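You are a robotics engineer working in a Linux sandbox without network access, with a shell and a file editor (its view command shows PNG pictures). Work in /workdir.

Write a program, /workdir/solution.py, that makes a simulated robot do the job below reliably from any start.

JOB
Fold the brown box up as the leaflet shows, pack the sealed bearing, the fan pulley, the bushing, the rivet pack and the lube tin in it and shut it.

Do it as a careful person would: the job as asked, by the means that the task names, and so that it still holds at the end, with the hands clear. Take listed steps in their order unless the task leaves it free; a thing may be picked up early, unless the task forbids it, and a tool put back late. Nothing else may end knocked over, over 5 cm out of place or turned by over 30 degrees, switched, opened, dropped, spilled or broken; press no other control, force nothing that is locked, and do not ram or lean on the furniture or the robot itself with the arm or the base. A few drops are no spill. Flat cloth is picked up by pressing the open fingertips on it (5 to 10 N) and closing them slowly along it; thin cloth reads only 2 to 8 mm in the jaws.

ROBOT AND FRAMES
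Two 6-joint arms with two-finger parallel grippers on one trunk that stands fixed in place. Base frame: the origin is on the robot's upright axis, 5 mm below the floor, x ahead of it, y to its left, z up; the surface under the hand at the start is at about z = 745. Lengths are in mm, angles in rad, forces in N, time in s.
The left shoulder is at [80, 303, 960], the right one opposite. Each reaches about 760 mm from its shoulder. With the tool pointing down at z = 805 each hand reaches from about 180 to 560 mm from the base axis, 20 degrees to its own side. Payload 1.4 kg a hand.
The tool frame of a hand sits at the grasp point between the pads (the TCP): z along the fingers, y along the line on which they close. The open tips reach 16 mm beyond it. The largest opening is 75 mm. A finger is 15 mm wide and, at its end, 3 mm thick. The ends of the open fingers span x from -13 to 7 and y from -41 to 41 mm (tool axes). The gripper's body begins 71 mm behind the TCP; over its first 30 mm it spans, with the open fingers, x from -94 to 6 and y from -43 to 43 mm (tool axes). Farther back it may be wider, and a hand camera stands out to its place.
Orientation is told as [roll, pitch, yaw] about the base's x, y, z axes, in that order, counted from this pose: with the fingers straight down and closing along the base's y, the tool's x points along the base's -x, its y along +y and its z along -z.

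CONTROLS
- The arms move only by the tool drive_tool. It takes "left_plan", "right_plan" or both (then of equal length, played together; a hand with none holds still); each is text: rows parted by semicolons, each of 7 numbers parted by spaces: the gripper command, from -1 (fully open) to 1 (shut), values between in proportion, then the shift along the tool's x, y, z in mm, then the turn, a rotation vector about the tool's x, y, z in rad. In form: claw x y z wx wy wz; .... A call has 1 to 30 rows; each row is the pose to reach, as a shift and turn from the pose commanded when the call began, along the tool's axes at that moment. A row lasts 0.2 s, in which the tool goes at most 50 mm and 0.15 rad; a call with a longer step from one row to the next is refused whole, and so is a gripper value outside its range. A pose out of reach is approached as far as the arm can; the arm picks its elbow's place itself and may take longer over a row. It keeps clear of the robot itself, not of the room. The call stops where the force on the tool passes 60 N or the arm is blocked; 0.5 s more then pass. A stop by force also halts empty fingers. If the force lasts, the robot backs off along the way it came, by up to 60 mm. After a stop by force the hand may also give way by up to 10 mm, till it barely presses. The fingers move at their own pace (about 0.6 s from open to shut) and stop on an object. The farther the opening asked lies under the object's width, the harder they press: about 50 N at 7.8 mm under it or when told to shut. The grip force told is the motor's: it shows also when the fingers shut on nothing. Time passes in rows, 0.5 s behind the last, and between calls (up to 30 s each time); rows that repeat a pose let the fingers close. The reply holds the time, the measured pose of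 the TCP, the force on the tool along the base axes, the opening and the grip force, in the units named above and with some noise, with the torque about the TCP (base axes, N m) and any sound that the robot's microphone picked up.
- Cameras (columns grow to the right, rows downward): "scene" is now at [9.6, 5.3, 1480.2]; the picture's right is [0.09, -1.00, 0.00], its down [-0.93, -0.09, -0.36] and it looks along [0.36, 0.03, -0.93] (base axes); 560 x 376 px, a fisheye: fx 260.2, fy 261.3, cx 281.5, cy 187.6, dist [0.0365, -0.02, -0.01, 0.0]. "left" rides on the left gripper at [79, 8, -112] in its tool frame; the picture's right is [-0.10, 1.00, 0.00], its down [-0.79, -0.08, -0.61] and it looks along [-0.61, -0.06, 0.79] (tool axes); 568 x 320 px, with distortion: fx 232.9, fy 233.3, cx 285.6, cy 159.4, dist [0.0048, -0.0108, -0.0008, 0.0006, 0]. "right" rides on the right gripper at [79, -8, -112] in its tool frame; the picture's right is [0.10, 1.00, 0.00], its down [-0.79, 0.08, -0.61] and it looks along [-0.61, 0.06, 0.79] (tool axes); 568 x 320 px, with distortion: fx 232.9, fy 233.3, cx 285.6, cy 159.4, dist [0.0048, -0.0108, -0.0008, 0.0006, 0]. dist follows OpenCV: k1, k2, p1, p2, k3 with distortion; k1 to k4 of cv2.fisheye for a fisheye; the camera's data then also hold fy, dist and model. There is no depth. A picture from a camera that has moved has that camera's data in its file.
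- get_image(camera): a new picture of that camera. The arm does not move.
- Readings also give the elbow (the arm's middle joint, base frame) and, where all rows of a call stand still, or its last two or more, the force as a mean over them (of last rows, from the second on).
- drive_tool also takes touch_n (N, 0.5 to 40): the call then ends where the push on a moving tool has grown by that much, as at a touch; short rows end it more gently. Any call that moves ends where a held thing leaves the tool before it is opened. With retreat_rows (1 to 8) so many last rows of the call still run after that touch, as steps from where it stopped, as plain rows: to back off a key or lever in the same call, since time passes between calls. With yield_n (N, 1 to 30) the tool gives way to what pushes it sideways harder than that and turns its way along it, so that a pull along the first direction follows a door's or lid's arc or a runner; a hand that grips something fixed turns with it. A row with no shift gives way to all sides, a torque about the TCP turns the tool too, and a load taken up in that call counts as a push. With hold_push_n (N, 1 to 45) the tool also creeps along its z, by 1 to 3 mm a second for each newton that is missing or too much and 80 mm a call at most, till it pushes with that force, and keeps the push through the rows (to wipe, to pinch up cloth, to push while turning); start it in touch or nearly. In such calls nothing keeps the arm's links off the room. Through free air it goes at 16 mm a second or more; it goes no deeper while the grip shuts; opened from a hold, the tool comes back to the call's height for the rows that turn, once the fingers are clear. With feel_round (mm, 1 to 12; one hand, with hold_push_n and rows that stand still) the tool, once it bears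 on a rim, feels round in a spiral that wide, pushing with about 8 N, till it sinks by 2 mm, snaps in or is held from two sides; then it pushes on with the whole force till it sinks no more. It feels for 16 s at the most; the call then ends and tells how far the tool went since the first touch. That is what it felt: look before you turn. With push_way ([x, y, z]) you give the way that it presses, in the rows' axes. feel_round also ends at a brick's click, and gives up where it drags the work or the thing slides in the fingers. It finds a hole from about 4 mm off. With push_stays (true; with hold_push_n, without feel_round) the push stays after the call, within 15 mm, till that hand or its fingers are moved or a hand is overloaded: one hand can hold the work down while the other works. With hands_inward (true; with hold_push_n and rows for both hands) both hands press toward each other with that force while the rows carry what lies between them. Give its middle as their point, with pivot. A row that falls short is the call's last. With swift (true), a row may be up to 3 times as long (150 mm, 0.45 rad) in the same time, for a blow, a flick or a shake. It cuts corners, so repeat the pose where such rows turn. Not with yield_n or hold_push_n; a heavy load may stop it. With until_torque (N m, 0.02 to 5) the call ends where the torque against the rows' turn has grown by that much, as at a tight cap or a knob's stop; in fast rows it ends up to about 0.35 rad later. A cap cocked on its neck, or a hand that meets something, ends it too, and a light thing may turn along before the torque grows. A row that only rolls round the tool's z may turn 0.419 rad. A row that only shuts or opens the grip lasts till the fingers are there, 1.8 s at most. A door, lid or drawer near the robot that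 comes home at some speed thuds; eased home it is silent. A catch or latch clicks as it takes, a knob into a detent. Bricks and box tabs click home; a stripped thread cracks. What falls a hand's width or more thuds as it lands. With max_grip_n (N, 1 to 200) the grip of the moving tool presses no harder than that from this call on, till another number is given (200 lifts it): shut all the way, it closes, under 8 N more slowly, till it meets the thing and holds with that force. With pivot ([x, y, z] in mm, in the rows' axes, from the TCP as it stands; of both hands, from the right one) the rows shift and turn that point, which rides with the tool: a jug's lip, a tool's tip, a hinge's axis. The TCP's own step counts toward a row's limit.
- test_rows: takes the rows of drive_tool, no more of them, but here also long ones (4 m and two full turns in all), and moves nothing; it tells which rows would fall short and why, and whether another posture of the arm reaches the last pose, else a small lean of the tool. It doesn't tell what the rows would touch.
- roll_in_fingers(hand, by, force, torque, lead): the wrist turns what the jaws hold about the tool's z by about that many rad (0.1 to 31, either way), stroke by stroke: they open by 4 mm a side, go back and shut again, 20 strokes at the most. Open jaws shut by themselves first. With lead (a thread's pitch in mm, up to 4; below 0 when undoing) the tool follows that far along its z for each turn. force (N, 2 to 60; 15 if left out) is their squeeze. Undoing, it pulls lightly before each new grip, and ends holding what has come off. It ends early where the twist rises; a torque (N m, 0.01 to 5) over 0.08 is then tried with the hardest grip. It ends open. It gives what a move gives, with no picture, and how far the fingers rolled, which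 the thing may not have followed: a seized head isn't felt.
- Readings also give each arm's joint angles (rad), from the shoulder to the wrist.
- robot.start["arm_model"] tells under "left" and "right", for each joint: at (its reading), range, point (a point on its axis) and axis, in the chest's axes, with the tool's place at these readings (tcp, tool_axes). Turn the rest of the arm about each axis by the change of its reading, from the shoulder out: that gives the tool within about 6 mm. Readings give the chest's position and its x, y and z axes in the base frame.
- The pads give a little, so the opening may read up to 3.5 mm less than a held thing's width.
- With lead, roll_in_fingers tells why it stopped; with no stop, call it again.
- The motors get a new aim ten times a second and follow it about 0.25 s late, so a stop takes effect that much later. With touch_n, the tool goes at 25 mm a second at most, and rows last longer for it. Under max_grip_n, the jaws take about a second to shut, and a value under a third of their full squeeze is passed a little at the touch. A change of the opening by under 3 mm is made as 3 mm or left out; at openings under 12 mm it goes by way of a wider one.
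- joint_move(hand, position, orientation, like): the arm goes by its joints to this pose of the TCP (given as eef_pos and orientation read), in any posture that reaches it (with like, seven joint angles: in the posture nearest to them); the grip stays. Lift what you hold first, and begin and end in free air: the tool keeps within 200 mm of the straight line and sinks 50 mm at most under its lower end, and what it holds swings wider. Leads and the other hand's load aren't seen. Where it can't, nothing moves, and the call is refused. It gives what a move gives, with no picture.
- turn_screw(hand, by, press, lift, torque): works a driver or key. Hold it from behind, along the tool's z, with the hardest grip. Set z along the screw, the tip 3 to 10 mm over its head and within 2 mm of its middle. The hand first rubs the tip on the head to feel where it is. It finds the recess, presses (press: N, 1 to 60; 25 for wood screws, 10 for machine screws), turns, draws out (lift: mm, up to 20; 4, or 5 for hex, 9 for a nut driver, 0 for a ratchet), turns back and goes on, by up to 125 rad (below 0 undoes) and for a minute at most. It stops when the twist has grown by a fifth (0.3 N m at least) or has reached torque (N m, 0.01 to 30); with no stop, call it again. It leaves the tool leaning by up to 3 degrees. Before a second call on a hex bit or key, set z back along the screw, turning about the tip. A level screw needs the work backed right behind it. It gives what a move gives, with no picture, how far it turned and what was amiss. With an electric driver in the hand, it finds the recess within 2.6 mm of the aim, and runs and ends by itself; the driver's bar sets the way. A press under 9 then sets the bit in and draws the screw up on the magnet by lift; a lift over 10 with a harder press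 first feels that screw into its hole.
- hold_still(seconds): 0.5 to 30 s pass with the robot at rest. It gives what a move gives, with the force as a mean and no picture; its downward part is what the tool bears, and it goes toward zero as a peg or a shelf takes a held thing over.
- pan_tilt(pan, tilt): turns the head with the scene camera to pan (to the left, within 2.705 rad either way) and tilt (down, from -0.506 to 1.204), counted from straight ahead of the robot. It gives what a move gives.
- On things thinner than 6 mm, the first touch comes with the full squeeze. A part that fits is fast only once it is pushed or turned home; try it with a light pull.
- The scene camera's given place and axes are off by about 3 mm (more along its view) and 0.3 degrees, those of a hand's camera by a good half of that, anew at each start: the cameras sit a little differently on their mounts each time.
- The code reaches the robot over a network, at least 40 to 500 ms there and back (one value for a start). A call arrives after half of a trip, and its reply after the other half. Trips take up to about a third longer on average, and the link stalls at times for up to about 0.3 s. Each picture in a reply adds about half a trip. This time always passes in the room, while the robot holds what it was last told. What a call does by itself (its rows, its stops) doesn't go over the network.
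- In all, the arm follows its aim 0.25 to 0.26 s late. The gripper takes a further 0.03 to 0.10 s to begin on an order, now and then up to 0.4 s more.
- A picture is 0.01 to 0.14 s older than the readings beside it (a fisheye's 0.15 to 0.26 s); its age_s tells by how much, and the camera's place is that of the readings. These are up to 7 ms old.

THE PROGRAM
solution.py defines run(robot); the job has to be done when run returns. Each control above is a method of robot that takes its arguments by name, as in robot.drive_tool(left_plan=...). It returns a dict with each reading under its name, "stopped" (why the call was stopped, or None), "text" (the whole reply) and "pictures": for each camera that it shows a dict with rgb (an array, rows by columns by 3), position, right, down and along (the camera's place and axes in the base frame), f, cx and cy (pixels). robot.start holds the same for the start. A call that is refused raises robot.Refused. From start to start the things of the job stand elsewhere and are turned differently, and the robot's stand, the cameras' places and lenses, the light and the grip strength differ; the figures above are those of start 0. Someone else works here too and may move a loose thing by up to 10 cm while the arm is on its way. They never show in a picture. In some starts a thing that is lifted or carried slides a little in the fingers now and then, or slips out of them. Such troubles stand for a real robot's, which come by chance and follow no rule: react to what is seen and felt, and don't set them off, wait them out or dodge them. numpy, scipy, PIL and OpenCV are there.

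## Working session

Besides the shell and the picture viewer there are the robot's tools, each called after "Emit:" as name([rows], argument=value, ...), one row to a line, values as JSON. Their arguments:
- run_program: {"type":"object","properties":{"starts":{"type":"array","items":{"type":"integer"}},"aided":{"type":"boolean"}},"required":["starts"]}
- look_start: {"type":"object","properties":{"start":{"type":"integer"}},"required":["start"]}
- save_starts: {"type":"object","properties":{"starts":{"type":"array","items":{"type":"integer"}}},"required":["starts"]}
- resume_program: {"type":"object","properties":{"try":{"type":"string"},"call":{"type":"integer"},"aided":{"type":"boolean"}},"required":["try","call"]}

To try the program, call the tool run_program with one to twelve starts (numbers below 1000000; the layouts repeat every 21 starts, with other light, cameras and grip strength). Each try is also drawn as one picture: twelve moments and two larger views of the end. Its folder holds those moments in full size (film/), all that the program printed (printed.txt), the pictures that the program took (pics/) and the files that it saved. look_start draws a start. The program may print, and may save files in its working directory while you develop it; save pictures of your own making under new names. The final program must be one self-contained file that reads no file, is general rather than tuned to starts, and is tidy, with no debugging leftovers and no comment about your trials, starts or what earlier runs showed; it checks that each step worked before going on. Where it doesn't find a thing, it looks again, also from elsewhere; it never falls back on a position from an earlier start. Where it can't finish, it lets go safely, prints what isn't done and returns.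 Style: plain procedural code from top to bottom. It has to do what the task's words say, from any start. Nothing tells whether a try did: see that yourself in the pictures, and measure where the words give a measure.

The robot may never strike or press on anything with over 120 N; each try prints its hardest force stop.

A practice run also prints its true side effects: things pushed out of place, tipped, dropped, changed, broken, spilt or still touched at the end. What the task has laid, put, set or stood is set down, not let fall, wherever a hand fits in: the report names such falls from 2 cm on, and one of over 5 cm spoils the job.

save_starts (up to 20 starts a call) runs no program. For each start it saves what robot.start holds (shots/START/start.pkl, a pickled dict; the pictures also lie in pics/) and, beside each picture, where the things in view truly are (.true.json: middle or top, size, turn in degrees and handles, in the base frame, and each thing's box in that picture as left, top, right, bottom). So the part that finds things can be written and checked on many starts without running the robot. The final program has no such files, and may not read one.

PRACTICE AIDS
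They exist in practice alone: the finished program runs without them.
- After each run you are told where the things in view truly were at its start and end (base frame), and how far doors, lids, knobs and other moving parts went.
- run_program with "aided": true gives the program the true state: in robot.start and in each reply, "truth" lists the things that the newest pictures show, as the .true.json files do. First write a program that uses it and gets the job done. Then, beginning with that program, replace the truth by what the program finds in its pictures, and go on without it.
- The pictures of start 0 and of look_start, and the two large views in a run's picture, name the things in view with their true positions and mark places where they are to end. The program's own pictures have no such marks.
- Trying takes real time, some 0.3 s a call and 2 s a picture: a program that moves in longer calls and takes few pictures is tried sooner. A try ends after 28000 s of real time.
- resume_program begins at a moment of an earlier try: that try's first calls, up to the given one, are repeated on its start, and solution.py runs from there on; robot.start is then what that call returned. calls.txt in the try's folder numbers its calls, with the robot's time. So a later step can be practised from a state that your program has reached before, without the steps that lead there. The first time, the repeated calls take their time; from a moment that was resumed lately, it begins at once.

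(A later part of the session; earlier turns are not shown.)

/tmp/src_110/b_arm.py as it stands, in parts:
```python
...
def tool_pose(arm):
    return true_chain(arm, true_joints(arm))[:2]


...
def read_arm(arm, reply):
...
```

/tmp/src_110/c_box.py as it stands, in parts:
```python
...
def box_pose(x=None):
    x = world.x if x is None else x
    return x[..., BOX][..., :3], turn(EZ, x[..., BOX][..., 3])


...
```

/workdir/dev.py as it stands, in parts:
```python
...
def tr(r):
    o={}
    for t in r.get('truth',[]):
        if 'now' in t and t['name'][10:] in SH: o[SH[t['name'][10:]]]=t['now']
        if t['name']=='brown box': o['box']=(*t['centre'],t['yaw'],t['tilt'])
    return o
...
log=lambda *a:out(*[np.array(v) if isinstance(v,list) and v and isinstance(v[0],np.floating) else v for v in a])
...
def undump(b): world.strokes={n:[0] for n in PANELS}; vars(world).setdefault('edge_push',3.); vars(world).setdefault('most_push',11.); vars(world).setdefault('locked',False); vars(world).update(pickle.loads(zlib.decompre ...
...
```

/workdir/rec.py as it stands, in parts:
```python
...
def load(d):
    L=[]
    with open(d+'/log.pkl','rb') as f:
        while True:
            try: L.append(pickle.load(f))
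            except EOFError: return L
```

```bash
cd /workdir && cat > t23.py <<'E'
import sys,re,rec,glob
from dev import *
for run in sys.argv[1:]:
    d=glob.glob('runs/'+run+'*')[0]
    t=open(d+'/log.txt').read()
    cks=[int(x) for x in re.findall(r'## (\d+) lift the lid',t)]
    L=rec.load(d)
    for ck in cks[:1]:
        undump(open(f'{d}/ck_{ck}.pkl','rb').read())
        print(run,ck,re.findall(r'plan lift the lid.*',t)[0])
        for name,k,r,note in L[1:]:
            if ck+6<note['n']<=ck+16 and 'left_eef_pos' in r:
                if 'world' in note: undump(note['world'])
                for a in world.arms: read_arm(a,r)
                a=[a for a in world.arms if a is not world.front_arm][0]
                c,Rb=box_pose(); p,R=tool_pose(a); tip=Rb.T@(p+R@vec(0,0,16)-c)-[0,91.5,0]
                T=tr(r)
                print(' ',note['n'],name,tip.round(),'ang %.0f rad %.0f'%(np.arctan2(tip[2],tip[1])/DEG,np.hypot(*tip[1:])),'zaxis',(Rb.T@R[:,2]).round(2),a.read_gap,(Rb.T@r[a.hand+'_contact_force']).round(),[round(T.get(k,-99)) for k in('B','Lid','Fl')],np.round(T.get('box',0)))
E
./py t23.py 110_start85 110_start88 110_start86 110_start91 110_start89
```

```text
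110_start85 716 plan lift the lid r [0.0,-1.0,0.5,0.9,1.0] [0.0,-20.0,5.8,0.3] 0.3
  723 drive_tool [-14. 217.   7.] ang 2 rad 217 zaxis [-0.5 -0.5 -0.7] 2.3 [5. 2. 1.] [-99, 0, 62] [ 454.  127.  733. -177.    0.]
  724 drive_tool [-15.  86. 190.] ang 66 rad 208 zaxis [-0.6  0.3 -0.8] 2.3 [ 2.  3. -2.] [40, 14, 60] [ 455.  126.  733. -177.    0.]
  725 hold_still [-15.  86. 190.] ang 66 rad 209 zaxis [-0.6  0.3 -0.8] 2.3 [ 2.  4. -2.] [40, 13, 60] [ 455.  126.  733. -177.    0.]
  726 drive_tool [-17. 198.  80.] ang 22 rad 213 zaxis [-0.5 -0.2 -0.8] 2.3 [-0.  0.  2.] [-99, 0, 62] [ 454.  125.  733. -178.    0.]
  727 drive_tool [-17. 197.  80.] ang 22 rad 212 zaxis [-0.5 -0.2 -0.8] 40.3 [ 0. -1.  2.] [-99, -1, 59] [ 455.  125.  733. -177.    0.]
  728 drive_tool [ 10. 207. 127.] ang 32 rad 242 zaxis [-0.5 -0.2 -0.8] 74.6 [-4. -2.  0.] [-99, -99, 59] [ 455.  125.  733. -177.    0.]
  731 drive_tool [279. 340. 207.] ang 31 rad 398 zaxis [-0.1  0.  -1. ] 74.6 [-2. -0.  1.] [15, -1, -99] [ 455.  125.  733. -177.    0.]
  732 drive_tool [279. 340. 207.] ang 31 rad 398 zaxis [-0.1  0.  -1. ] 74.6 [-2. -1.  1.] [15, -1, -99] [ 456.  125.  733. -178.    0.]
110_start88 840 plan lift the lid r [0.0,-1.0,0.5,0.9,1.0] [0.0,0.0,0.0,0.6] 0.3
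  847 drive_tool [ -6. 220.   3.] ang 1 rad 220 zaxis [-0.5 -0.4 -0.8] 2.6 [1. 1. 1.] [-99, 1, 61] [460.  96. 745. 174.   0.]
  848 drive_tool [-18.  93. 179.] ang 62 rad 201 zaxis [-0.6  0.3 -0.8] 2.6 [ 0.  3. -2.] [42, 13, 58] [460.  96. 745. 174.   0.]
  849 hold_still [-17.  94. 179.] ang 62 rad 202 zaxis [-0.6  0.3 -0.8] 2.6 [ 1.  4. -1.] [43, 12, 58] [460.  96. 745. 174.   0.]
  850 drive_tool [-16. 200.  78.] ang 21 rad 215 zaxis [-0.5 -0.2 -0.8] 2.6 [-0. -2.  2.] [18, 0, 60] [460.  96. 745. 174.   0.]
  851 drive_tool [-10. 199.  74.] ang 20 rad 213 zaxis [-0.5 -0.2 -0.8] 40.6 [ 0. -0.  1.] [16, -1, 60] [460.  96. 745. 174.   0.]
  852 drive_tool [ 11. 208. 125.] ang 31 rad 242 zaxis [-0.5 -0.2 -0.8] 74.6 [-2. -1.  0.] [16, -99, 60] [460.  96. 745. 174.   0.]
  855 drive_tool [232. 350. 200.] ang 30 rad 403 zaxis [-0.1  0.  -1. ] 74.6 [-2. -1.  0.] [16, -1, -99] [460.  96. 745. 174.   0.]
  856 drive_tool [233. 350. 200.] ang 30 rad 403 zaxis [-0.1  0.  -1. ] 74.6 [-1. -1.  1.] [16, -1, -99] [460.  96. 745. 174.   0.]
110_start86 863 plan lift the lid l [0.0,1.0,0.7,1.2,1.0] [0.0,-20.0,2.6,0.6] 0.48
  870 drive_tool [-156.  397.  194.] ang 26 rad 442 zaxis [ 0.1 -0.  -1. ] 74.8 [ 1. -1.  0.] [0, 0, -99] [ 432. -122.  748.  -13.    0.]
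  871 drive_tool [-156.  397.  194.] ang 26 rad 442 zaxis [ 0.1 -0.  -1. ] 74.8 [ 2. -1.  1.] [0, 0, -99] [ 432. -122.  748.  -13.    0.]
  872 drive_tool [-156.  397.  194.] ang 26 rad 442 zaxis [ 0.1 -0.  -1. ] 74.8 [ 0. -1.  2.] [-99, 0, 57] [ 432. -122.  748.  -13.    0.]
  876 drive_tool [-156.  397.  194.] ang 26 rad 442 zaxis [ 0.1 -0.  -1. ] 74.8 [ 2. -0.  2.] [0, 0, -99] [ 432. -122.  748.  -13.    0.]
  877 drive_tool [-156.  397.  194.] ang 26 rad 442 zaxis [ 0.1 -0.  -1. ] 74.8 [ 1. -1.  2.] [0, 0, -99] [ 432. -122.  748.  -13.    0.]
  878 drive_tool [117. 226.  58.] ang 14 rad 233 zaxis [ 0.5 -0.6 -0.6] 31.8 [-3.  2.  1.] [-99, -99, 57] [ 432. -122.  748.  -13.    0.]
110_start91 1779 plan lift the lid l [0.0,1.0,0.5,0.9,1.0] [0.0,-20.0,3.1,0.6] 0.3
  1786 drive_tool [  8. 221.  10.] ang 3 rad 221 zaxis [ 0.5 -0.4 -0.7] 7.4 [-3.  1.  0.] [-99, 0, 74] [ 407. -123.  734.    2.    0.]
  1787 drive_tool [ -3. 101. 169.] ang 59 rad 197 zaxis [ 0.5  0.4 -0.8] 2.5 [-2.  4. -3.] [-99, 13, 63] [ 408. -124.  734.    2.    0.]
  1788 hold_still [ -3. 101. 170.] ang 59 rad 197 zaxis [ 0.5  0.4 -0.8] 2.5 [-0.  5. -2.] [-99, 12, 63] [ 408. -124.  734.    2.    0.]
  1789 drive_tool [  8. 203.  79.] ang 21 rad 218 zaxis [ 0.5 -0.1 -0.8] 2.5 [-1.  0.  1.] [-99, 0, 65] [ 408. -124.  734.    3.    0.]
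  1790 drive_tool [  7. 199.  78.] ang 21 rad 214 zaxis [ 0.5 -0.2 -0.8] 40.3 [-0. -1.  2.] [-99, -1, 65] [ 408. -124.  734.    3.    0.]
  1791 drive_tool [-17. 207. 130.] ang 32 rad 244 zaxis [ 0.5 -0.2 -0.8] 74.7 [ 0.  0. -3.] [-99, -99, 65] [ 408. -124.  734.    3.    0.]
  1794 drive_tool [-180.  364.  201.] ang 29 rad 415 zaxis [ 0.1  0.  -1. ] 74.7 [-0.  1. -1.] [15, -99, -99] [ 408. -124.  734.    3.    0.]
  1795 drive_tool [-180.  364.  201.] ang 29 rad 416 zaxis [ 0.1  0.  -1. ] 74.7 [ 1. -1. -2.] [15, -99, -99] [ 408. -124.  734.    3.    0.]
110_start89 734 plan lift the lid l [0.0,1.0,0.7,1.2,1.0] [0.0,-20.0,2.6,0.6] 0.58
  741 drive_tool [-176.  392.  200.] ang 27 rad 440 zaxis [ 0.1 -0.  -1. ] 75.0 [ 2. -1.  0.] [0, 0, -99] [ 436. -114.  742.  -12.    0.]
  742 drive_tool [-176.  392.  200.] ang 27 rad 440 zaxis [ 0.1 -0.  -1. ] 75.0 [ 1. -1.  1.] [0, 0, -99] [ 436. -114.  742.  -12.    0.]
  743 drive_tool [-176.  391.  200.] ang 27 rad 440 zaxis [ 0.1 -0.  -1. ] 75.0 [ 1. -2.  1.] [-99, 0, 60] [ 436. -114.  742.  -12.    0.]
  747 drive_tool [-176.  391.  200.] ang 27 rad 440 zaxis [ 0.1 -0.  -1. ] 75.0 [ 2. -1.  1.] [0, 0, -99] [ 436. -114.  742.  -12.    0.]
  748 drive_tool [-176.  391.  200.] ang 27 rad 440 zaxis [ 0.1 -0.  -1. ] 75.0 [ 1. -1.  1.] [0, 0, -99] [ 436. -114.  742.  -12.    0.]
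  749 drive_tool [132. 234.  83.] ang 20 rad 249 zaxis [ 0.5 -0.6 -0.6] 36.0 [-2.  2.  2.] [-99, -99, 60] [ 436. -114.  742.  -12.    0.]
```

```bash
cd /workdir && cut -c1-200 runs/110_start90/log.txt | head -150
```

```text
blank 0.60
leaflet 0.84 [666. 4.] table 2 252 684 -560 1216
cal [0.9 0.9 0.8 0.9 0.9 0.8 1. 1. ]
cal [0.8 0.9 0.7 0.8 0.8 0.6 0.8 0.9]
leaflet 0.82 [678. 0.] table 2 252 700 -576 1240
saw bushing [443. -372.] 0.91
saw rivet pack [350. 330.] 0.87
saw fan pulley [386. -252.] 0.86
saw sealed bearing [606. -186.] 0.82
saw lube tin [379. 542.] 0.76
## 50 fold the left side t108
plan fold the left side r [-25.0,1.0,0.3] [] 0.53
L53 0.96 @473,42,-24 err-4,-3,1,0
tilt -1.6..........-2.3.......[61.2]-2.2......[55.9]-1.4..........-2.3 5.1
 pinch 8 0,19 e3 [54.3 41.4 0. -20.2] want 0 tip -102,-35,-4 F -5,0,29 box=(474,42,733,-24,0)
tilt -1.4..........-2.5......[60.4]-2.1.......[56.2]-1.2...........-2.4 3.3
 pinch 8 1,19 e6 [54. 39.5 0. -25. ] want 0 tip -108,-33,-3 F -9,-1,24 Ls=6 box=(473,39,733,-24,0)
L152 0.96 Ls6 @485,32,-21
tilt -1.5..........-2.2.......[60.8]-2.0....[59.7]-1.6...[58.5]-0.3...........-2.1 3.7
 pinch 7 2,19 e9 [56.2 42.6 12.9 -1.2] want 48 tip -84,-32,-2 F -7,-2,25 Ls=38 box=(508,24,733,-19,0)
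L206 0.95 Ls14 @504,22,-18
## 210 fold the left side t310
slide [435. -80. 7.]
park sealed bearing r [605.5 -186. 732.6 1.6 0.4] [550. -450. 732.6 0.5 0.4]
carry 38.45925242477131
see sealed bearing 0.70 [-1. -2.5] 56.0 err [-6. -2.]
above [0.4 -1.1 0.8]
 at tip 154,-171,-3 F 1,0,10 
see sealed bearing 0.57 [-1. 0.] 52.0 err [-6. -2.]
miss [1.3 0.5 -0. ]
width 52.1
 put tip 186,-431,-1 F -2,1,4 Ls=14 box=(508,20,733,-18,0)
see sealed bearing 0.84 [6.5 -8.5] 56.0 err [-4. -5.]
park fan pulley r [386.5 -251.5 732.6 0. 0.3] [375. -475. 732.6 0. 0.3]
carry 60.26654653634273
see fan pulley 0.83 [1.5 -1. ] 52.0 err [-4. -2.]
above [-1.5 -1.4 -1.9]
 at tip -27,-288,-3 F 0,1,8 
see fan pulley 0.62 [-1. -1.] 52.0 err [-5. -4.]
miss [-0.2 -1.9 -0. ]
width 54.0
 put tip 29,-505,-1 F -1,-2,4 
see fan pulley 0.82 [1.5 -2.5] 52.0 err [-4. -5.]
choose slide the box l ['front wall',0.0,0.0,0.0,-1.0,0.5] -0.46
L243 0.97 @503,15,-18
L252 0.92 @471,-53,-18
plan fold the left side r [0.0,1.0,0.3] [] 0.83
tilt -1.5.......-3.0......[59.3]-1.9...[57.0]-1.3..[55.9]-0.5............-2.4 0.0
 pinch 8 0,21 e9 [52.8 41.4 17.4 -0.8] want 59 tip -82,-8,-1 F -9,-1,27 Ls=48 box=(498,-58,733,-17,0)
L304 0.96 Ls21 @494,-60,-17
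tilt -1.4.......-2.6.....[60.8]-1.8...[58.5]-1.4..[57.8]-0.6...........-2.6 0.1
 pinch 6 3,22 e9 [54. 38.4 16.8 -7.7] want 68 tip -90,-9,-2 F -9,-1,27 Ls=62 box=(512,-62,733,-15,0)
L351 0.96 Ls29 @509,-63,-15
## 355 fold the left side t531
plan fold the left side r [-25.0,1.0,0.3] [] 0.38
 pinch 8 2,25 p9 [69.9 39.9 0. 1.1] want 80 tip -77,-26,-3 F -4,0,29 Ls=99
L369 0.96 Ls43(49)
 pinch 7 3,32 p9 [51.7 31.5 0. 0.8] want 115 tip -71,-27,-3 F -6,-1,28 Ls=119
L380 0.95 Ls58(61)
 pinch 7 1,41 p9 [46.4 26.2 2.5 -0.3] want 142 tip -66,-28,-4 F -3,-1,30 Lbe=-6 Lfe=-6 Ls=138
L393 0.97 Ls84(81)
## 397 fold the right side t617
slide [410. -120. -3.]
choose slide the box l ['left side',1.0,0.0,0.0,-1.0,0.2] 0.99
L400 0.88 @505,-67,-15
L409 0.91 @416,-118,-2
plan fold the right side r [0.0,-1.0,0.2] [] 0.53
tilt -2.9-2.9.[61.9]-2.4...[51.3]-1.1..[46.4]-0.1.......-3.0 13.6
 pinch -5 3,19 e9 [46. 39.1 0. -2.1] want 0 tip 87,0,-2 F 7,1,17 Lbe=0 Lfe=0 Ls=81 box=(406,-112,733,-4,0)
L444 0.94 @399,-114,-4
tilt -2.7-2.7...[63.1]-3.0-3.0 15.9
 pinch 2,19 e11 [63.1 44.5 0. 0.2] want 0 tip 84,1,-2 F 7,1,19 box=(397,-111,733,-4,0)
L457 0.95 @390,-113,-4
## 461 fold the right side t735
plan fold the right side r [0.0,-1.0,0.0] [] 0.97
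tilt -1.8....-2.6...[57.0]-2.5..[47.9]-1.7...-2.8 15.8
 pinch -7 9,19 e11 [47.9 39.1 0.1 14.8] want 0 tip 76,6,-3 F 6,2,23 box=(371,-106,733,-5,0)
L492 0.94 @370,-108,-4
tilt -2.2..-2.6...[58.5]-3.2..[52.1]-1.8..[46.4]-0.5.......-2.7 0.1
 pinch 4,19 e11 [43.7 42.2 0.1 0.8] want 0 tip 85,6,-2 F 8,2,21 box=(366,-105,733,-5,0)
L524 0.95 @361,-106,-5
## 528 fold the right side t841
plan fold the right side r [0.0,-1.0,0.0] [] 0.98
tilt -2.2.-2.6...[60.4]-2.6..[52.4]-1.2..[44.5]0.4........-2.5 0.0
 pinch 5,19 e11 [41.8 42.9 0.1 2.5] want 0 tip 84,6,-2 F 8,2,23 box=(360,-103,733,-6,0)
L563 0.94 @355,-104,-6
tilt -2.2-2.2..[58.1]-2.0...[49.0]-0.6......-2.3 11.3
 pinch 5,19 e11 [49. 42.2 0.1 8.6] want 0 tip 78,8,-2 F 6,2,24 box=(341,-98,733,-7,0)
L587 0.96 @337,-99,-7
tilt -3.1-3.1...[63.8]-3.3-3.3 14.7
 pinch 0,19 e11 [63.5 46. 0.1 -0.5] want 0 tip 82,4,-1 F 7,3,27 Rs=2 box=(337,-97,733,-7,0)
L600 0.96 @332,-98,-8
## 604 fold the right side t962
slide [410. -120. -3.]
choose slide the box r ['left side',1.0,0.4,0.0,1.0,0.2] 0.57
L616 0.90 @414,-126,-3
plan fold the right side r [25.0,-1.0,0.0] [] 0.62
tilt -3.5-3.5...[67.3]-2.3...[59.7]-0.9.[52.8]-0.0.......-3.6 2.1
 pinch -1,19 e11 [48.6 40.3 0.1 4.7] want 0 tip 76,-22,-3 F 5,2,22 box=(395,-118,733,-5,0)
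L649 0.93 @393,-119,-4
tilt -2.0..-2.5....[57.8]-2.6..[50.2]-1.2..[45.2]-0.6......-2.5 11.7
 pinch 5,19 e11 [44.8 41.4 0. 5.7] want 0 tip 81,-33,-3 F 7,1,22 box=(378,-115,733,-6,0)
L681 0.93 Rs-3(2) @373,-114,-6
## 685 fold the right side t1097
plan fold the right side r [0.0,-1.0,0.0] [] 0.98
tilt -2.3-2.3..[61.9]-2.0...[54.0]-0.4..[47.9]1.0........-2.4 15.0
 pinch 2,19 e11 [47.5 42.6 0.1 -0.1] want 0 tip 84,7,-2 F 8,2,21 box=(363,-109,733,-7,0)
L719 0.95 Rs2 @357,-110,-7
tilt -2.6-2.6...[60.0]-2.2..[56.6]-0.6.[54.0]0.4.........-3.3 1.1
 pinch 3,19 e11 [50.2 38.8 0. 2.3] want 0 tip 82,7,-2 F 8,2,24 Rs=4 box=(347,-105,733,-9,0)
L750 0.94 Rs-2(4) @344,-104,-8 err0,0,1,1
## 754 fold the right side t1203
slide [410. -120. -3.]
choose slide the box r ['left side',1.0,0.4,0.0,1.0,0.2] 0.57
L766 0.90 @415,-122,-2
plan fold the right side r [0.0,-1.0,0.2] [] 0.55
tilt -3.4-3.4..[63.1]-3.5-3.5 15.5
 pinch 0,19 e11 [63.1 46. 0. -1.8] want 0 tip 84,2,-3 F 7,2,18 box=(408,-118,733,-3,0)
L781 0.95 Rs2 @402,-120,-3
tilt -3.2-3.2..[65.0]-3.5-3.5 14.4
 pinch -1,19 e11 [65. 45.2 0.1 -2.1] want 0 tip 83,1,-2 F 6,1,18 box=(398,-117,733,-3,0)
L793 0.95 @393,-118,-3
tilt -3.0-3.0..[61.9]-3.6-3.6 15.1
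 pinch 1,19 e11 [61.6 42.2 0.1 0.1] want 0 tip 83,2,-2 F 7,1,18 box=(386,-115,733,-4,0)
L805 0.95 @379,-116,-4
## 809 fold the right side t1314
plan fold the right side r [0.0,-1.0,0.0] [] 0.98
tilt -2.9-2.9...[64.2]-2.4.[56.6]-1.7..[50.9]0.3.........-3.2 1.6
 pinch 1,19 e11 [48.6 41.8 0.1 10.7] want 0 tip 72,-14,-2 F 6,1,24 Rs=2 box=(354,-108,733,-6,0)
L843 0.95 @354,-107,-6
## 847 fold the right side t1375
plan fold the right side r [0.0,-1.0,0.0] [] 0.98
tilt -2.7-2.7..[61.2]-2.6..[53.6]-1.2..[45.6]0.2.......-3.2 14.7
 pinch 3,19 e11 [45.2 41.8 0.1 6.2] want 0 tip 78,-12,-2 F 7,0,24 box=(335,-101,733,-7,0)
L879 0.97 @329,-100,-7
## 883 fold the right side t1433
slide [410. -120. -3.]
choose slide the box r ['left side',1.0,0.4,0.0,1.0,0.2] 0.57
L895 0.90 @416,-122,-3
plan fold the right side r [0.0,-1.0,0.2] [] 0.56
tilt -1.9..-2.3....[61.2]-2.6-2.6 14.9
 pinch -7 3,19 e11 [61.2 41.4 0.1 0.6] want 0 tip 84,3,-3 F 7,2,17 Rs=4 box=(408,-119,733,-3,0)
L917 0.95 @401,-120,-3
tilt -3.2-3.2..[64.2]-3.5-3.5 11.5
 pinch -1,19 e11 [64.2 44.5 0. 1.6] want 0 tip 79,2,-3 F 5,1,18 box=(393,-118,733,-4,0)
L929 0.94 @389,-119,-3
tilt -2.9-2.9..[62.7]-3.5-3.5 11.1
 pinch 1,19 e11 [62.7 42.6 0. 3.2] want 0 tip 80,2,-2 F 5,1,20 box=(380,-116,733,-4,0)
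L941 0.94 @377,-117,-4
## 945 fold the right side t1554
```

```bash
cd /workdir; cat strokes.py | head -40; cat exp_edge.py
```

```text
"""strokes.py RUN..: per panel, the true angle of each stroke (e=edge stroke) and the inner tip's inward drift"""
import sys,glob,re
H={'left side':(0,-101.5),'right side':(0,101.5),'inner wall':(1,-139.5),'left wing':(0,-96.5),'right wing':(0,96.5),'flap':(1,312.6)}
K={'left side':'Ls','right side':'Rs','inner wall':'I','left wing':'Lw','right wing':'Rw','flap':'Fl'}
for d in sorted(sum([glob.glob(f'runs/{a}*') for a in sys.argv[1:]],[])):
    o=[];name=None;T={};e=''
    for l in open(d+'/log.txt'):
        w=l.split()
        if not w: continue
        T.update(re.findall(r'(\w+)=(-?\d+)',l))
        if w[0]=='##':
            n=' '.join(w[4:-1])
            if n in H and w[2]!='lock' and n!=name: name=n; o.append('|'+K[n])
        if w[0]=='edge': e='e'
        if w[0]=='pinch':
            tip=[int(v) for v in w[w.index('tip')+1].split(',')]; k,h=H[name]; drift=(h-tip[k])*(1 if h>0 else -1)-int(w[1])
            a=int(T.get(K[name],0))+(int(T.get('T',0)) if K[name]=='I' else 0)
            o.append('%s%d'%(e,a)+('(%d)'%drift if abs(drift)>9 else '')); e=''
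    print(d[5:8]+d[14:],*o)
import dev,os
from dev import *
def resume(rb,n=None):
    s=os.getcwd().split('start')[-1].split('_')[0]; d=sorted(glob.glob(f'{D}/runs/069_start{s}/ck_*'),key=lambda f:int(f.split('ck_')[1][:-4]))
    restore(rb,f'069_start{s}',n or int(d[0].split('ck_')[1][:-4]))
def run(rb):
    resume(rb); world.edge_push=3.; dev.LOGF=None
    dev.place_box=lambda *a,**k:0
    for name,w,roll in (('left side',48,31),('right side',48,31),('wall top',53,42),('left wing',39,31),('right wing',39,31),('flap',40,31)):
        task=pinch_task(name,w,roll*DEG)
        if plan_hands(task,None,(),part_blocks())[0]<2.1: continue
        arm,option=take_places(name,task); strokes=world.strokes[name]
        for k in range(4):
            start = np.clip(angle_of(name), 0, 0.7 * strokes[-1] + 5 * DEG) if roll<40 else 0
            r=pinch(arm,name,option,w,start,140*DEG,roll*DEG)
            expect(name if roll<40 else 'inner wall',.5*max(strokes)); look(arm)
            if r>51*DEG or roll>40 and front_angles()[1]>.2: break
        rest(arm)
```

```bash
cd /workdir && sed -n "/^## 569 /,/^## 1779 /p" runs/110_start91/log.txt | grep -v "^tilt" | cut -c1-150 | head -75; sed -n "1,/^## 300/p" runs/110_start91/log.txt | grep pinch | cut -c1-150 | head -20
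```

```text
## 569 fold the flap t1174
plan fold the flap l [0.0,1.0,0.0] [] 0.98
 pinch 5 1,27 e11 [67.6 48.4 4.2 -4.1] want 52 tip 2,290,2 F -1,7,22 Fl=46 Rw=96 box=(395,-136,734,-1,0)
L601 0.92 Fl18 @399,-131,0
 pinch 2,29 e11 [65.4 38.8 0.1 -6. ] want 0 tip 0,291,2 F -1,7,21 Fl=59 Lbe=87 box=(395,-151,734,-1,0)
L621 0.92 Fl27 @399,-147,0
 pinch 2,27 e11 [60.8 39.4 0. -3.8] want 0 tip 1,291,2 F -2,8,21 Fl=74 box=(395,-160,734,-1,0)
L642 0.92 Fl27(36) @401,-158,0
 pinch 2,27 e11 [59.8 37.5 0.1 -0.7] want 0 tip 0,288,2 F -2,7,21 Fl=97
L662 0.88 Fl31(48) err6,1,3,1
## 666 fold the flap t1310
plan fold the flap l [0.0,1.0,0.0] [] 0.98
 pinch 3,27 e11 [42.8 36. 0. 0. ] want 0 tip 1,288,2 F -2,7,20 Fl=103
L701 0.85 Fl33(54)
 pinch 2,27 e11 [42.5 36. 0.2 -0. ] want 0 tip 2,287,2 F -1,8,21 Fl=108
L732 0.79 Fl23(58) @401,-162,0 err5,-3,3,0
 pinch 1,27 e11 [42.5 36. 0. 1.2] want 0 tip -1,285,2 F -2,7,20 Fl=114 box=(396,-157,734,0,0)
L764 0.77 Fl30(61)
 pinch 2,27 e11 [42.8 36.3 0. 0.7] want 0 tip -1,287,2 F -1,7,19 Fl=112
L794 0.77
 pinch 1,27 e11 [42.2 35.6 0. 0.9] want 0 tip -2,286,2 F -1,7,22 Fl=115
L824 0.73 Fl26(64) err5,-7,3,0
 pinch 2,27 e11 [42.2 35.6 0.1 0.5] want 0 tip 2,287,2 F -1,6,20 Fl=117 box=(398,-154,734,0,0)
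L854 0.74 Fl30(66)
 pinch 2,27 e11 [42.2 35.6 0.1 0.8] want 0 tip 1,286,2 F -2,6,21 
L888 0.72
 pinch 2,27 e11 [42.8 35.6 0. 0.5] want 0 tip 2,286,2 F -2,7,20 box=(399,-151,734,0,0)
L919 0.70 Fl25(68)
L923 0.84 @405,-150,1 err6,1,3,1
## 923 fold the flap t1658
plan fold the flap l [0.0,1.0,0.0] [] 0.98
POOR 0.65
L926 0.70 Rbe29(92) Rw101(96) @403,-161,0 err4,-10,3,0
 pinch 2,27 e11 [43.1 36.6 0. 0.8] want 0 tip -7,286,2 F -3,8,20 Fl=121
L962 0.73 Fl28(70)
 pinch 2,27 e11 [42.8 36.3 0. 0.7] want 0 tip 0,286,2 F -2,8,20 box=(399,-148,734,0,0)
L1000 0.73
 pinch 3,27 e11 [42.5 36.3 0.1 1.3] want 0 tip 0,287,2 F -2,8,20 
POOR 0.70
L1036 0.70 Fl23(70)
 pinch 4,27 e11 [43.1 36.3 0. 0.3] want 0 tip 0,289,2 F -2,8,19 box=(400,-144,734,0,0)
L1075 0.73 Fl28(70) @404,-154,0
 pinch 5,27 e11 [41.9 35.6 0.1 0.5] want 0 tip 1,289,2 F -2,8,19 Fl=118
L1116 0.72 Fl25(70)
 pinch 2,27 e11 [42.5 36. 0. -0.4] want 0 tip 1,288,2 F -2,8,20 
L1155 0.74 Fl32(70)
 pinch 4,27 e11 [41.9 35.6 0. 0.3] want 0 tip 3,289,2 F -1,8,19 Fl=116 box=(401,-141,734,1,0)
L1194 0.72 Fl29(70)
 pinch 4,27 e11 [41.9 36.3 0.1 1. ] want 0 tip -1,288,2 F -3,8,20 Fl=118
L1234 0.74 Fl32(70) @405,-149,1
L1238 0.80 @408,-141,2 err6,-1,3,1
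## 1238 fold the flap t2056
plan fold the flap l [0.0,1.0,0.0] [] 0.98
L1241 0.73 @406,-150,1 err4,-10,3,0
 pinch 6 -1,27 e11 [45.3 37.5 0.1 3.6] want 0 tip 1,280,2 F -2,7,20 Fl=124
L1274 0.71 Fl26(72)
 pinch 3,27 e11 [42.5 36.3 0. 0.2] want 0 tip -1,288,2 F -2,8,19 Fl=120
L1313 0.71
 pinch 2,27 e11 [43.7 36.3 0. 0.3] want 0 tip 1,287,2 F -2,8,20 Fl=122 box=(403,-138,734,1,0)
L1347 0.73 Fl32(72)
 pinch 3,27 e11 [43.1 36.6 0.1 1.4] want 0 tip 2,287,2 F -3,7,19 Fl=120
L1382 0.73
 pinch 2,27 e11 [43.1 35.6 0.1 -0.5] want 0 tip 2,288,2 F -3,8,20 box=(404,-135,734,1,0)
POOR 0.70
L1415 0.70 Fl25(72)
 pinch 4,27 e11 [43.4 36. 0.1 1.3] want 0 tip 2,288,2 F -2,8,18 
L1454 0.73 Fl32(72) @408,-144,1
 pinch 4,27 e11 [42.2 35.6 0.1 1.2] want 0 tip 1,288,2 F -2,7,18 box=(405,-132,734,2,0)
POOR 0.69
L1492 0.71 Fl26(72) Lw95
 pinch 4,27 e11 [43.1 36. 0. 1.3] want 0 tip 0,288,2 F -1,8,22 
L1531 0.72
L1535 0.79 @410,-131,2 err5,0,3,0
## 1535 fold the flap t2440
plan fold the flap l [0.0,1.0,0.0] [] 0.98
 pinch 1,19 e3 [66. 51.1 17.2 -7.5] want 43 tip -91,-1,3 F -5,0,31 Ls=39 box=(460,-88,734,-21,0)
 pinch 1,20 e3 [64.8 46.5 13.4 -9.6] want 59 tip -91,0,3 F -5,0,31 Ls=54 box=(465,-89,734,-20,0)
 pinch 0,23 p6 [65.1 52.4 8.8 -3.7] want 69 tip -83,0,4 F -2,1,31 Ls=67 box=(468,-90,734,-20,0)
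 pinch 1,26 p6 [66. 48.7 8.4 -0.9] want 84 tip -77,0,4 F -2,-1,29 Ls=85
 pinch 1,30 p6 [62.9 30.4 0.1 -3.7] want 102 tip -76,1,3 F -5,0,29 Ls=111
 pinch 1,37 p6 [52.4 23.9 5.9 -2.2] want 142 tip -67,-1,4 F -2,-1,30 Lbe=-9 Lfe=-9 Ls=139
 pinch -2,19 e6 [64.2 46.8 0. -9.7] want 0 tip 91,-4,2 F 5,1,22 Rs=10 box=(399,-120,734,-4,0)
 pinch -2,19 e9 [61.7 42.8 0.1 -8.9] want 0 tip 90,-2,2 F 6,0,19 Rs=17 box=(388,-117,734,-5,0)
 pinch 1,19 e11 [59.5 43.4 8.8 -7.1] want 48 tip 91,1,3 F 7,1,19 Rs=53 box=(378,-115,734,-6,0)
 pinch 1,24 p11 [65.4 55.2 8.3 -0.1] want 74 tip 79,-4,2 F 4,1,25 Rs=69 box=(375,-114,734,-6,0)
 pinch 0,29 p11 [65.1 49. 8.9 -2.1] want 97 tip 75,-2,2 F 4,1,25 Rs=84
 pinch -2,36 p11 [66. 36. 0. -3.] want 115 tip 67,-3,0 F 5,0,24 Rs=108
 pinch 3,40 p11 [46.5 22.6 6.6 -0.5] want 142 tip 64,-2,0 F 2,1,25 Rbe=-9 Rfe=-9 Rs=139
 pinch 1,14 e11 [65.1 45.6 0. 5.7] want 0 tip 0,-121,3 F -4,-6,23 B=0 I=13 Ls=78 Rbe=92 Rs=85 box=(392,-90,734,-11,0)
 pinch 5 1,28 e11 [67.9 45.9 0.1 -4.2] want 0 tip -73,244,1 F -7,-1,16 Ls=89 Lw=10 T=80 box=(397,-95,734,-12,0)
 pinch 4,28 e11 [63.9 42.5 2.4 -7.6] want 58 tip -80,244,2 F -9,0,16 Lw=51 box=(400,-97,734,-13,0)
 pinch 5 -1,32 p11 [69.8 49. 4. -1.7] want 91 tip -66,245,1 F -6,1,22 Lw=70 box=(403,-100,734,-14,0)
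 pinch 6 -1,40 p11 [73.2 12.7 0.1 -0.1] want 165 tip -56,242,1 F -3,-1,22 Lw=164 Rs=89
 pinch 2,28 e11 [67.3 48. 0. -0.6] want 0 tip 71,261,0 F 8,-1,18 Lw=97 Rw=7 box=(406,-125,734,-3,0)
 pinch 2,28 e11 [65.7 44.6 11.1 -2.8] want 58 tip 73,260,0 F 9,-2,18 Rw=48 box=(397,-128,734,-1,0)
```

```bash
cd /workdir && cat src/f_see.py
```

```text
# ---------------------------------------------------------------- cameras

# Corners of a finger (y counted from its pad) and of the gripper's body, in the tool frame.
FINGER_CORNERS = vec((7, 0, 16), (7, 3.5, 16), (-7, 0, 16), (-7, 3.5, 16), (-57, 0, -32), (-57, 19, -32),
                     (7, 13, -15), (7, 0, -60), (7, 29, -60), (-90, 0, -62), (-90, 30, -62))
TIP_CORNERS = vec((5.4, 0.6, 16), (5.4, 3, 16), (-5, 0.6, 16), (6.5, 0.6, -4), (6.5, 8, -4), (-25, 0.6, -4))
BODY_CORNERS = vec(*product((6, -94), (-44, 44), (-69, -100)))
VIEW_SPREAD = vec(0.4, 0.4, 0.4, 1e-3, 1e-3, 1e-3)      # what the model misses of a single view


def camera_axes(picture):
    return Rotation.from_matrix(np.array([picture[k] for k in ("right", "down", "along")]).T).as_matrix()


def make_view(picture, arm=None):
    """A picture with what is needed to read it: the camera's joints, and where the robot is in the way."""
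    colour = cv2.GaussianBlur(picture["rgb"].astype(np.float32), (0, 0), 0.6) + 4
    view = SimpleNamespace(
        picture=picture, arm=arm, colour=colour, position=np.array(picture["position"]),
        axes=camera_axes(picture), gripper=np.zeros(colour.shape[:2], np.float32),
        warmth=(colour[..., 0] - colour[..., 2]) / (colour[..., 0] + colour[..., 2]))
    if arm:
        R = view.axes @ arm.camera[1].T
        view.q = solve_joints(arm, view.position - R @ arm.camera[0], R)
        view.torque = joint_loads(arm, view.q)[0] + STIFFNESS * (arm.command - view.q)
        view.gap = arm.read_gap
        finger = FINGER_CORNERS + EY * view.gap / 2
        for corners in (finger, finger * [1, -1, 1], BODY_CORNERS):
            pixels = lens(picture, (corners - arm.camera[0]) @ arm.camera[1])
            cv2.fillConvexPoly(view.gripper, cv2.convexHull(np.int32(pixels)), 1)
        view.gripper = cv2.dilate(view.gripper, np.ones((11, 11)))
    arms = [ball for item in world.arms if item is not arm for ball in arm_blocks(item, margin=7)]
    view.hidden = np.maximum(view.gripper, covered(view, arms + [PLINTH]))
    view.over_table = (covered(view, [world.table]) > view.hidden) & (covered(view, world.leaflet) == 0)
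    bare, camera = view.warmth[view.over_table & (covered(view, card_blocks()) == 0)], arm or world
    if len(bare) > 3000:
        camera.table_warmth = np.median(bare[bare < np.percentile(bare, 10) + 0.08])
    view.warmth -= camera.table_warmth
    return view


def card_votes(warmth):
    """1 for the card's colour and -1 for the table's, from how much warmer than the table it is."""
    return np.clip((warmth - 0.15) / 0.08, -1, 1)


def covered(view, blocks):
    """The pixels whose rays meet any of these blocks."""
    picture, (height, width) = view.picture, view.warmth.shape
    pixels = np.stack(np.meshgrid(np.arange(1.5, width, 4), np.arange(1.5, height, 4)), -1)
    flat = (pixels - [picture["cx"], picture["cy"]]) / [picture["f"], picture["fy"]]
    angles = np.linspace(0, 1.4, 50)
    angle = np.interp(norm(flat), (lens(picture, blend(EZ, EX, angles))[:, 0] - picture["cx"]) / picture["f"], angles)
    origin, R = camera_pose(view, world.x)
    rays = blend(R[:, 2], unit(flat) @ R[:, :2].T, angle)
    met = np.zeros(angle.shape, bool)
    for item in blocks:
        offset, axes = item[:3] - origin, item[7:].reshape(3, 3)
        if item[3:6].any():
            local = rays @ axes + 1e-9
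            middle, half = offset @ axes / local, (item[3:6] + item[6]) / np.abs(local)
            met |= np.maximum((middle - half).max(-1), 0) < (middle + half).min(-1)
        else:
            met |= rays @ offset > np.sqrt(max(offset @ offset - item[6] ** 2, 0))
    return np.float32(cv2.resize(np.float32(met), (width, height)) > 0.5)


def take_view(arm=None):
    name = arm.hand if arm else "scene"
    world.robot.note = snapshot()  # DEV
    return make_view(call("get_image", camera=name)["pictures"][name], arm)


def lens(picture, local):
    """Pixels of points given in a camera's axes."""
    k = picture["dist"]
    if picture["model"] == "fisheye":
        radius = np.maximum(norm(local[..., :2]), 1e-9)
        angle = np.arctan2(radius, local[..., 2])
        flat = local[..., :2] * (angle * np.polyval([*k[::-1], 1], angle ** 2) / radius)[..., None]
    else:
        flat = local[..., :2] / np.maximum(local[..., 2], 0.05 * norm(local))[..., None]
        square, skew = np.minimum(dot(flat, flat), 2.5)[..., None], vec(k[3], k[2])
        flat = flat * (np.polyval([k[4], k[1], k[0], 1], square) + 2 * dot(flat, skew)[..., None]) \
            + square * skew
    return flat * [picture["f"], picture["fy"]] + [picture["cx"], picture["cy"]]


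def camera_pose(view, x, error=np.zeros(6)):
    """A camera's true place and axes."""
    if view.arm:
        cal = x[..., view.arm.cal]
        p, R, _ = true_chain(view.arm, view.q + joint_error(cal, view.torque), cal)
        p, R, error = p + R @ view.arm.camera[0], R @ view.arm.camera[1], error + cal[..., MOUNT]
    else:
        p, R, error = view.position, view.axes, error + x[..., HEAD]
    return p + apply(R, error[..., :3]), R @ rot(error[..., 3:])


def project(view, points, pose=None):
    p, R = pose or camera_pose(view, world.x)
    return lens(view.picture, (points - p[..., None, :]) @ R)


def sample(image, pixels, outside=0.0):
    """Image values at pixel places of any shape."""
    flat = np.float32(pixels).reshape(-1, 2)
    rows = np.resize(flat, (len(flat) // 4096 + 1, 4096, 2))
    values = cv2.remap(image, rows, None, cv2.INTER_LINEAR, borderValue=[outside] * 3)
    return values.reshape(-1, *image.shape[2:])[:len(flat)].reshape(pixels.shape[:-1] + image.shape[2:])


# ---------------------------------------------------------------- following the card

def edge_points():
    """Points along the outlines of all panels: place, outward direction and panel number."""
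    found = []
    for item in PANELS.values():
        for a, b in zip(item.outline, np.roll(item.outline, -1, 0)):
            count = int((norm(b - a) - 3) / 5)
            for t in (np.arange(count) - (count - 1) / 2) * 5:
                point = (a + b) / 2 + t * unit(b - a)
                on_tab = point[1] < -192 and 36 < abs(point[0]) < 77
                if not on_tab:
                    found.append(np.r_[point, cross(unit(b - a), EZ), item.index])
    found = np.array(found)
    return found[:, :3], found[:, 3:6], found[:, 6].astype(int)


EDGE_POINTS, EDGE_OUTWARD, EDGE_PANEL = edge_points()


def card_points(x, points, panels):
    frames = list(panel_frames(x).values())
    shift, R = np.stack([f[0] for f in frames], -2), np.stack([f[1] for f in frames], -3)
    return shift[..., panels, :] + x[..., SIZE, None, None] * apply(R[..., panels, :, :], points)


def first_panel(origin, points, x):
    """The number of the panel that the ray through each point meets first, or -1."""
    nearest, number = np.full(len(points), np.inf), np.full(len(points), -1)
    for name, (shift, R) in panel_frames(x).items():
        outline = x[SIZE] * PANELS[name].outline
        start, rays = (origin - shift) @ R, (points - origin) @ R
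        depth = -start[2] / (rays[:, 2] + 1e-9)
        outward = cross(np.roll(outline, -1, 0) - outline, EZ)
        met = ((start + depth[:, None] * rays) @ outward.T <= dot(outline, outward)).all(1) \
            & (depth > 0) & (depth < nearest)
        nearest[met], number[met] = depth[met], PANELS[name].index
    return number


def visible_edges(view, x, pose):
    """The edge points that a view shows, with their pixels, normals and what lies beyond them."""
    origin = pose[0]
    middle, outward, normal = card_points(x, EDGE_POINTS + np.array([0 * EDGE_OUTWARD, EDGE_OUTWARD,
                                                                     0 * EDGE_OUTWARD + EZ]), EDGE_PANEL)
    outward, normal, ray = outward - middle, normal - middle, unit(middle - origin)
    away = unit(cross(ray, cross(outward, normal))) * np.sign(dot(ray, normal))[:, None]
    face = CARD / 2 * np.sign(dot(away, normal))[:, None]
    points = middle + face * normal
    pixels = project(view, points, pose)
    tangent = project(view, points + cross(outward, normal), pose) - pixels
    across = unit(tangent[:, ::-1] * [1, -1])
    across *= np.sign(dot(across, project(view, points + away, pose) - pixels))[:, None]
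    margin = (1.5 + 2.5 * norm(middle - origin) / view.picture["f"])[:, None] * away
    inner, outer, farther = (first_panel(origin, middle + k * margin, x) for k in (-0.7, 0.7, 1.6))
    seen = (inner == EDGE_PANEL) & (outer == farther) & (sample(view.hidden, pixels, 1) == 0)
    return SimpleNamespace(points=(EDGE_POINTS + face * EZ)[seen], panel=EDGE_PANEL[seen],
                           pixels=pixels[seen], across=across[seen], beyond=outer[seen])


def find_edges(view, edges, reach):
    """How many pixels outside each expected edge the picture shows one; NaN where it shows none."""
    steps = np.arange(-reach.max() - 3, reach.max() + 3.01, 0.5)
    spots = edges.pixels[:, None] + steps[:, None] * edges.across[:, None]
    warmth, red, hidden = sample(view.warmth, spots), sample(view.colour[..., 0], spots), \
        sample(view.hidden, spots, 1) > 0
    usable = ~hidden[:, :-8] & ~hidden[:, 8:] & (np.abs(steps[4:-4]) <= reach[:, None] + 1)
    drop = warmth[:, :-8] - warmth[:, 8:]
    rim = usable & (drop > 0.13) & (warmth[:, :-8] > 0.18) & (edges.beyond < 0)[:, None]
    score = np.maximum(red[:, 2:-6] - red[:, 6:-2], 0) * rim
    best = np.clip(score.argmax(1), 1, score.shape[1] - 2)
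    before, peak, after = (score[np.arange(len(best)), best + k] for k in (-1, 0, 1))
    offset = steps[best + 4] + 0.25 * (before - after) / np.minimum(before - 2 * peak + after, -1e-6)
    return np.where((peak > 4) & (peak >= np.maximum(before, after)) & (before * after > 0), offset, np.nan)


def fit_view(view):
    """Correct the state by the card edges in a view; returns the share of them that fit."""
    size = len(world.x)
    prior = np.diag(np.r_[np.zeros(size), VIEW_SPREAD ** 2])
    prior[:size, :size] = world.spread
    nudge = np.diag(0.01 * np.sqrt(prior.diagonal()) + 1e-7)
    start, change = np.r_[world.x, np.zeros(6)], np.zeros(size + 6)
    for limit in (32, 32, 20, 14, 8, 5, 3, 3):
        x = start + change
        edges = visible_edges(view, x[:size], camera_pose(view, x[:size], x[size:]))
        if len(edges.panel) < 15:
            return 0.0
        moved = project(view, card_points(x + nudge, edges.points, edges.panel),
                        camera_pose(view, x + nudge, (x + nudge)[:, size:]))
        slope = dot(moved - edges.pixels, edges.across).T / nudge.diagonal()
        reach = np.clip(3 * np.sqrt(dot(slope @ prior, slope)), 3, limit)
        offset = find_edges(view, edges, reach)
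        found = np.isfinite(offset)
        slope, scale = slope[found], reach[found] / 5
        wanted = offset[found] + slope @ change
        for _ in range(5):
            weight = 1 / (scale ** 2 + (wanted - slope @ change) ** 2) / 8
            gain = np.linalg.solve(np.eye(size + 6) + prior @ (slope.T * weight) @ slope, prior)
            change = gain @ (slope.T * weight) @ wanted
    fitting = np.abs(wanted - slope @ change) < 1.2
    share = fitting.sum() / max((edges.beyond < 0).sum(), 30)
    view.edges, view.offset = edges, offset  # DEV
    if share > 0.35 and fitting.mean() > 0.7:
        world.x, world.spread = (start + change)[:size], (gain + gain.T)[:size, :size] / 2
        return share
    return 0.0


def find_fingertips(views):
    """How many pixels off their expected places the fingertips are in these views, and how surely."""
    view, arm = views[0], views[0].arm
    image = np.mean([np.log(item.colour.sum(-1)) for item in views], 0)
    found = []
    for side in (1, -1):
        corners = (TIP_CORNERS + EY * view.gap / 2) * [1, side, 1]
        pixels = lens(view.picture, (corners - arm.camera[0]) @ arm.camera[1])
        shape = np.ones((96, 96), np.float32)
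        cv2.fillConvexPoly(shape, cv2.convexHull(np.int32(64 * (pixels - pixels[0]) + 760)), 0, shift=4)
        grid = np.stack(np.meshgrid(*[(np.arange(176) - 87.5) / 4] * 2), -1)
        match = cv2.matchTemplate(sample(image, pixels[0] + grid),
                                  cv2.GaussianBlur(shape, (0, 0), 4)[12:-12, 12:-12], cv2.TM_CCOEFF_NORMED)
        _, quality, _, best = cv2.minMaxLoc(match)
        found.append((corners[0], pixels[0] + (np.array(best) - 52) / 4, quality))
    return found


def fit_fingertips(views):
    """Correct a hand camera's mount by where it sees its own fingertips."""
    arm, picture = views[0].arm, views[0].picture
    for corner, pixel, quality in find_fingertips(views):
        if quality > 0.8:
            error = (world.x + np.vstack([0 * world.x, 1e-5 * np.eye(len(world.x))]))[:, arm.cal][:, MOUNT]
            local = apply(rot(-error[:, 3:]), (corner - arm.camera[0]) @ arm.camera[1] - error[:, :3])
            expected = lens(picture, local)
            correct((expected[1:] - expected[0]).T / 1e-5, pixel - expected[0], 0.5)


def correct(slope, surprise, noise):
    """One Kalman step."""
    gain = world.spread @ slope.T @ np.linalg.inv(slope @ world.spread @ slope.T + noise ** 2 * np.eye(len(slope)))
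    world.x = world.x + gain @ surprise
    world.spread = world.spread - gain @ slope @ world.spread


def begin(robot):
    world.robot, world.parts, world.leaflet, world.walls, world.clicks = robot, {}, [], [], 0
    world.doubts, world.mistakes, world.locked, world.tray_ready = {}, [], False, False
    world.packed, world.unmovable = set(), set()
    world.misses = {name: [] for name in PARTS}
    world.edge_push, world.most_push, world.strokes = 3.0, 11.0, {name: [0] for name in PANELS}
    world.arms = [make_arm(robot.start, "left", 0), make_arm(robot.start, "right", len(CAL_MEAN))]
    world.x = np.r_[CAL_MEAN, CAL_MEAN, np.zeros(6), 430, 0, 744, 0, 1, np.zeros(len(PANELS))]
    world.spread = np.diag(np.r_[CAL_SPREAD, CAL_SPREAD, 3, 3, 4, np.full(3, 0.005), 8, 8, 8, 0.04, 0.015,
                                 np.full(len(PANELS), 1e-3)] ** 2)
    world.table, world.table_warmth = block((600, 0, table_height()), (300, 500, 0.1)), -0.1
    for arm in world.arms:
        picture, arm.table_warmth = robot.start["pictures"][arm.hand], -0.1
        arm.camera = (picture["position"] - arm.read_p) @ arm.read_R, arm.read_R.T @ camera_axes(picture)
        arm.optics, arm.blind = dict(picture, rgb=None), make_view(picture, arm).gripper
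```

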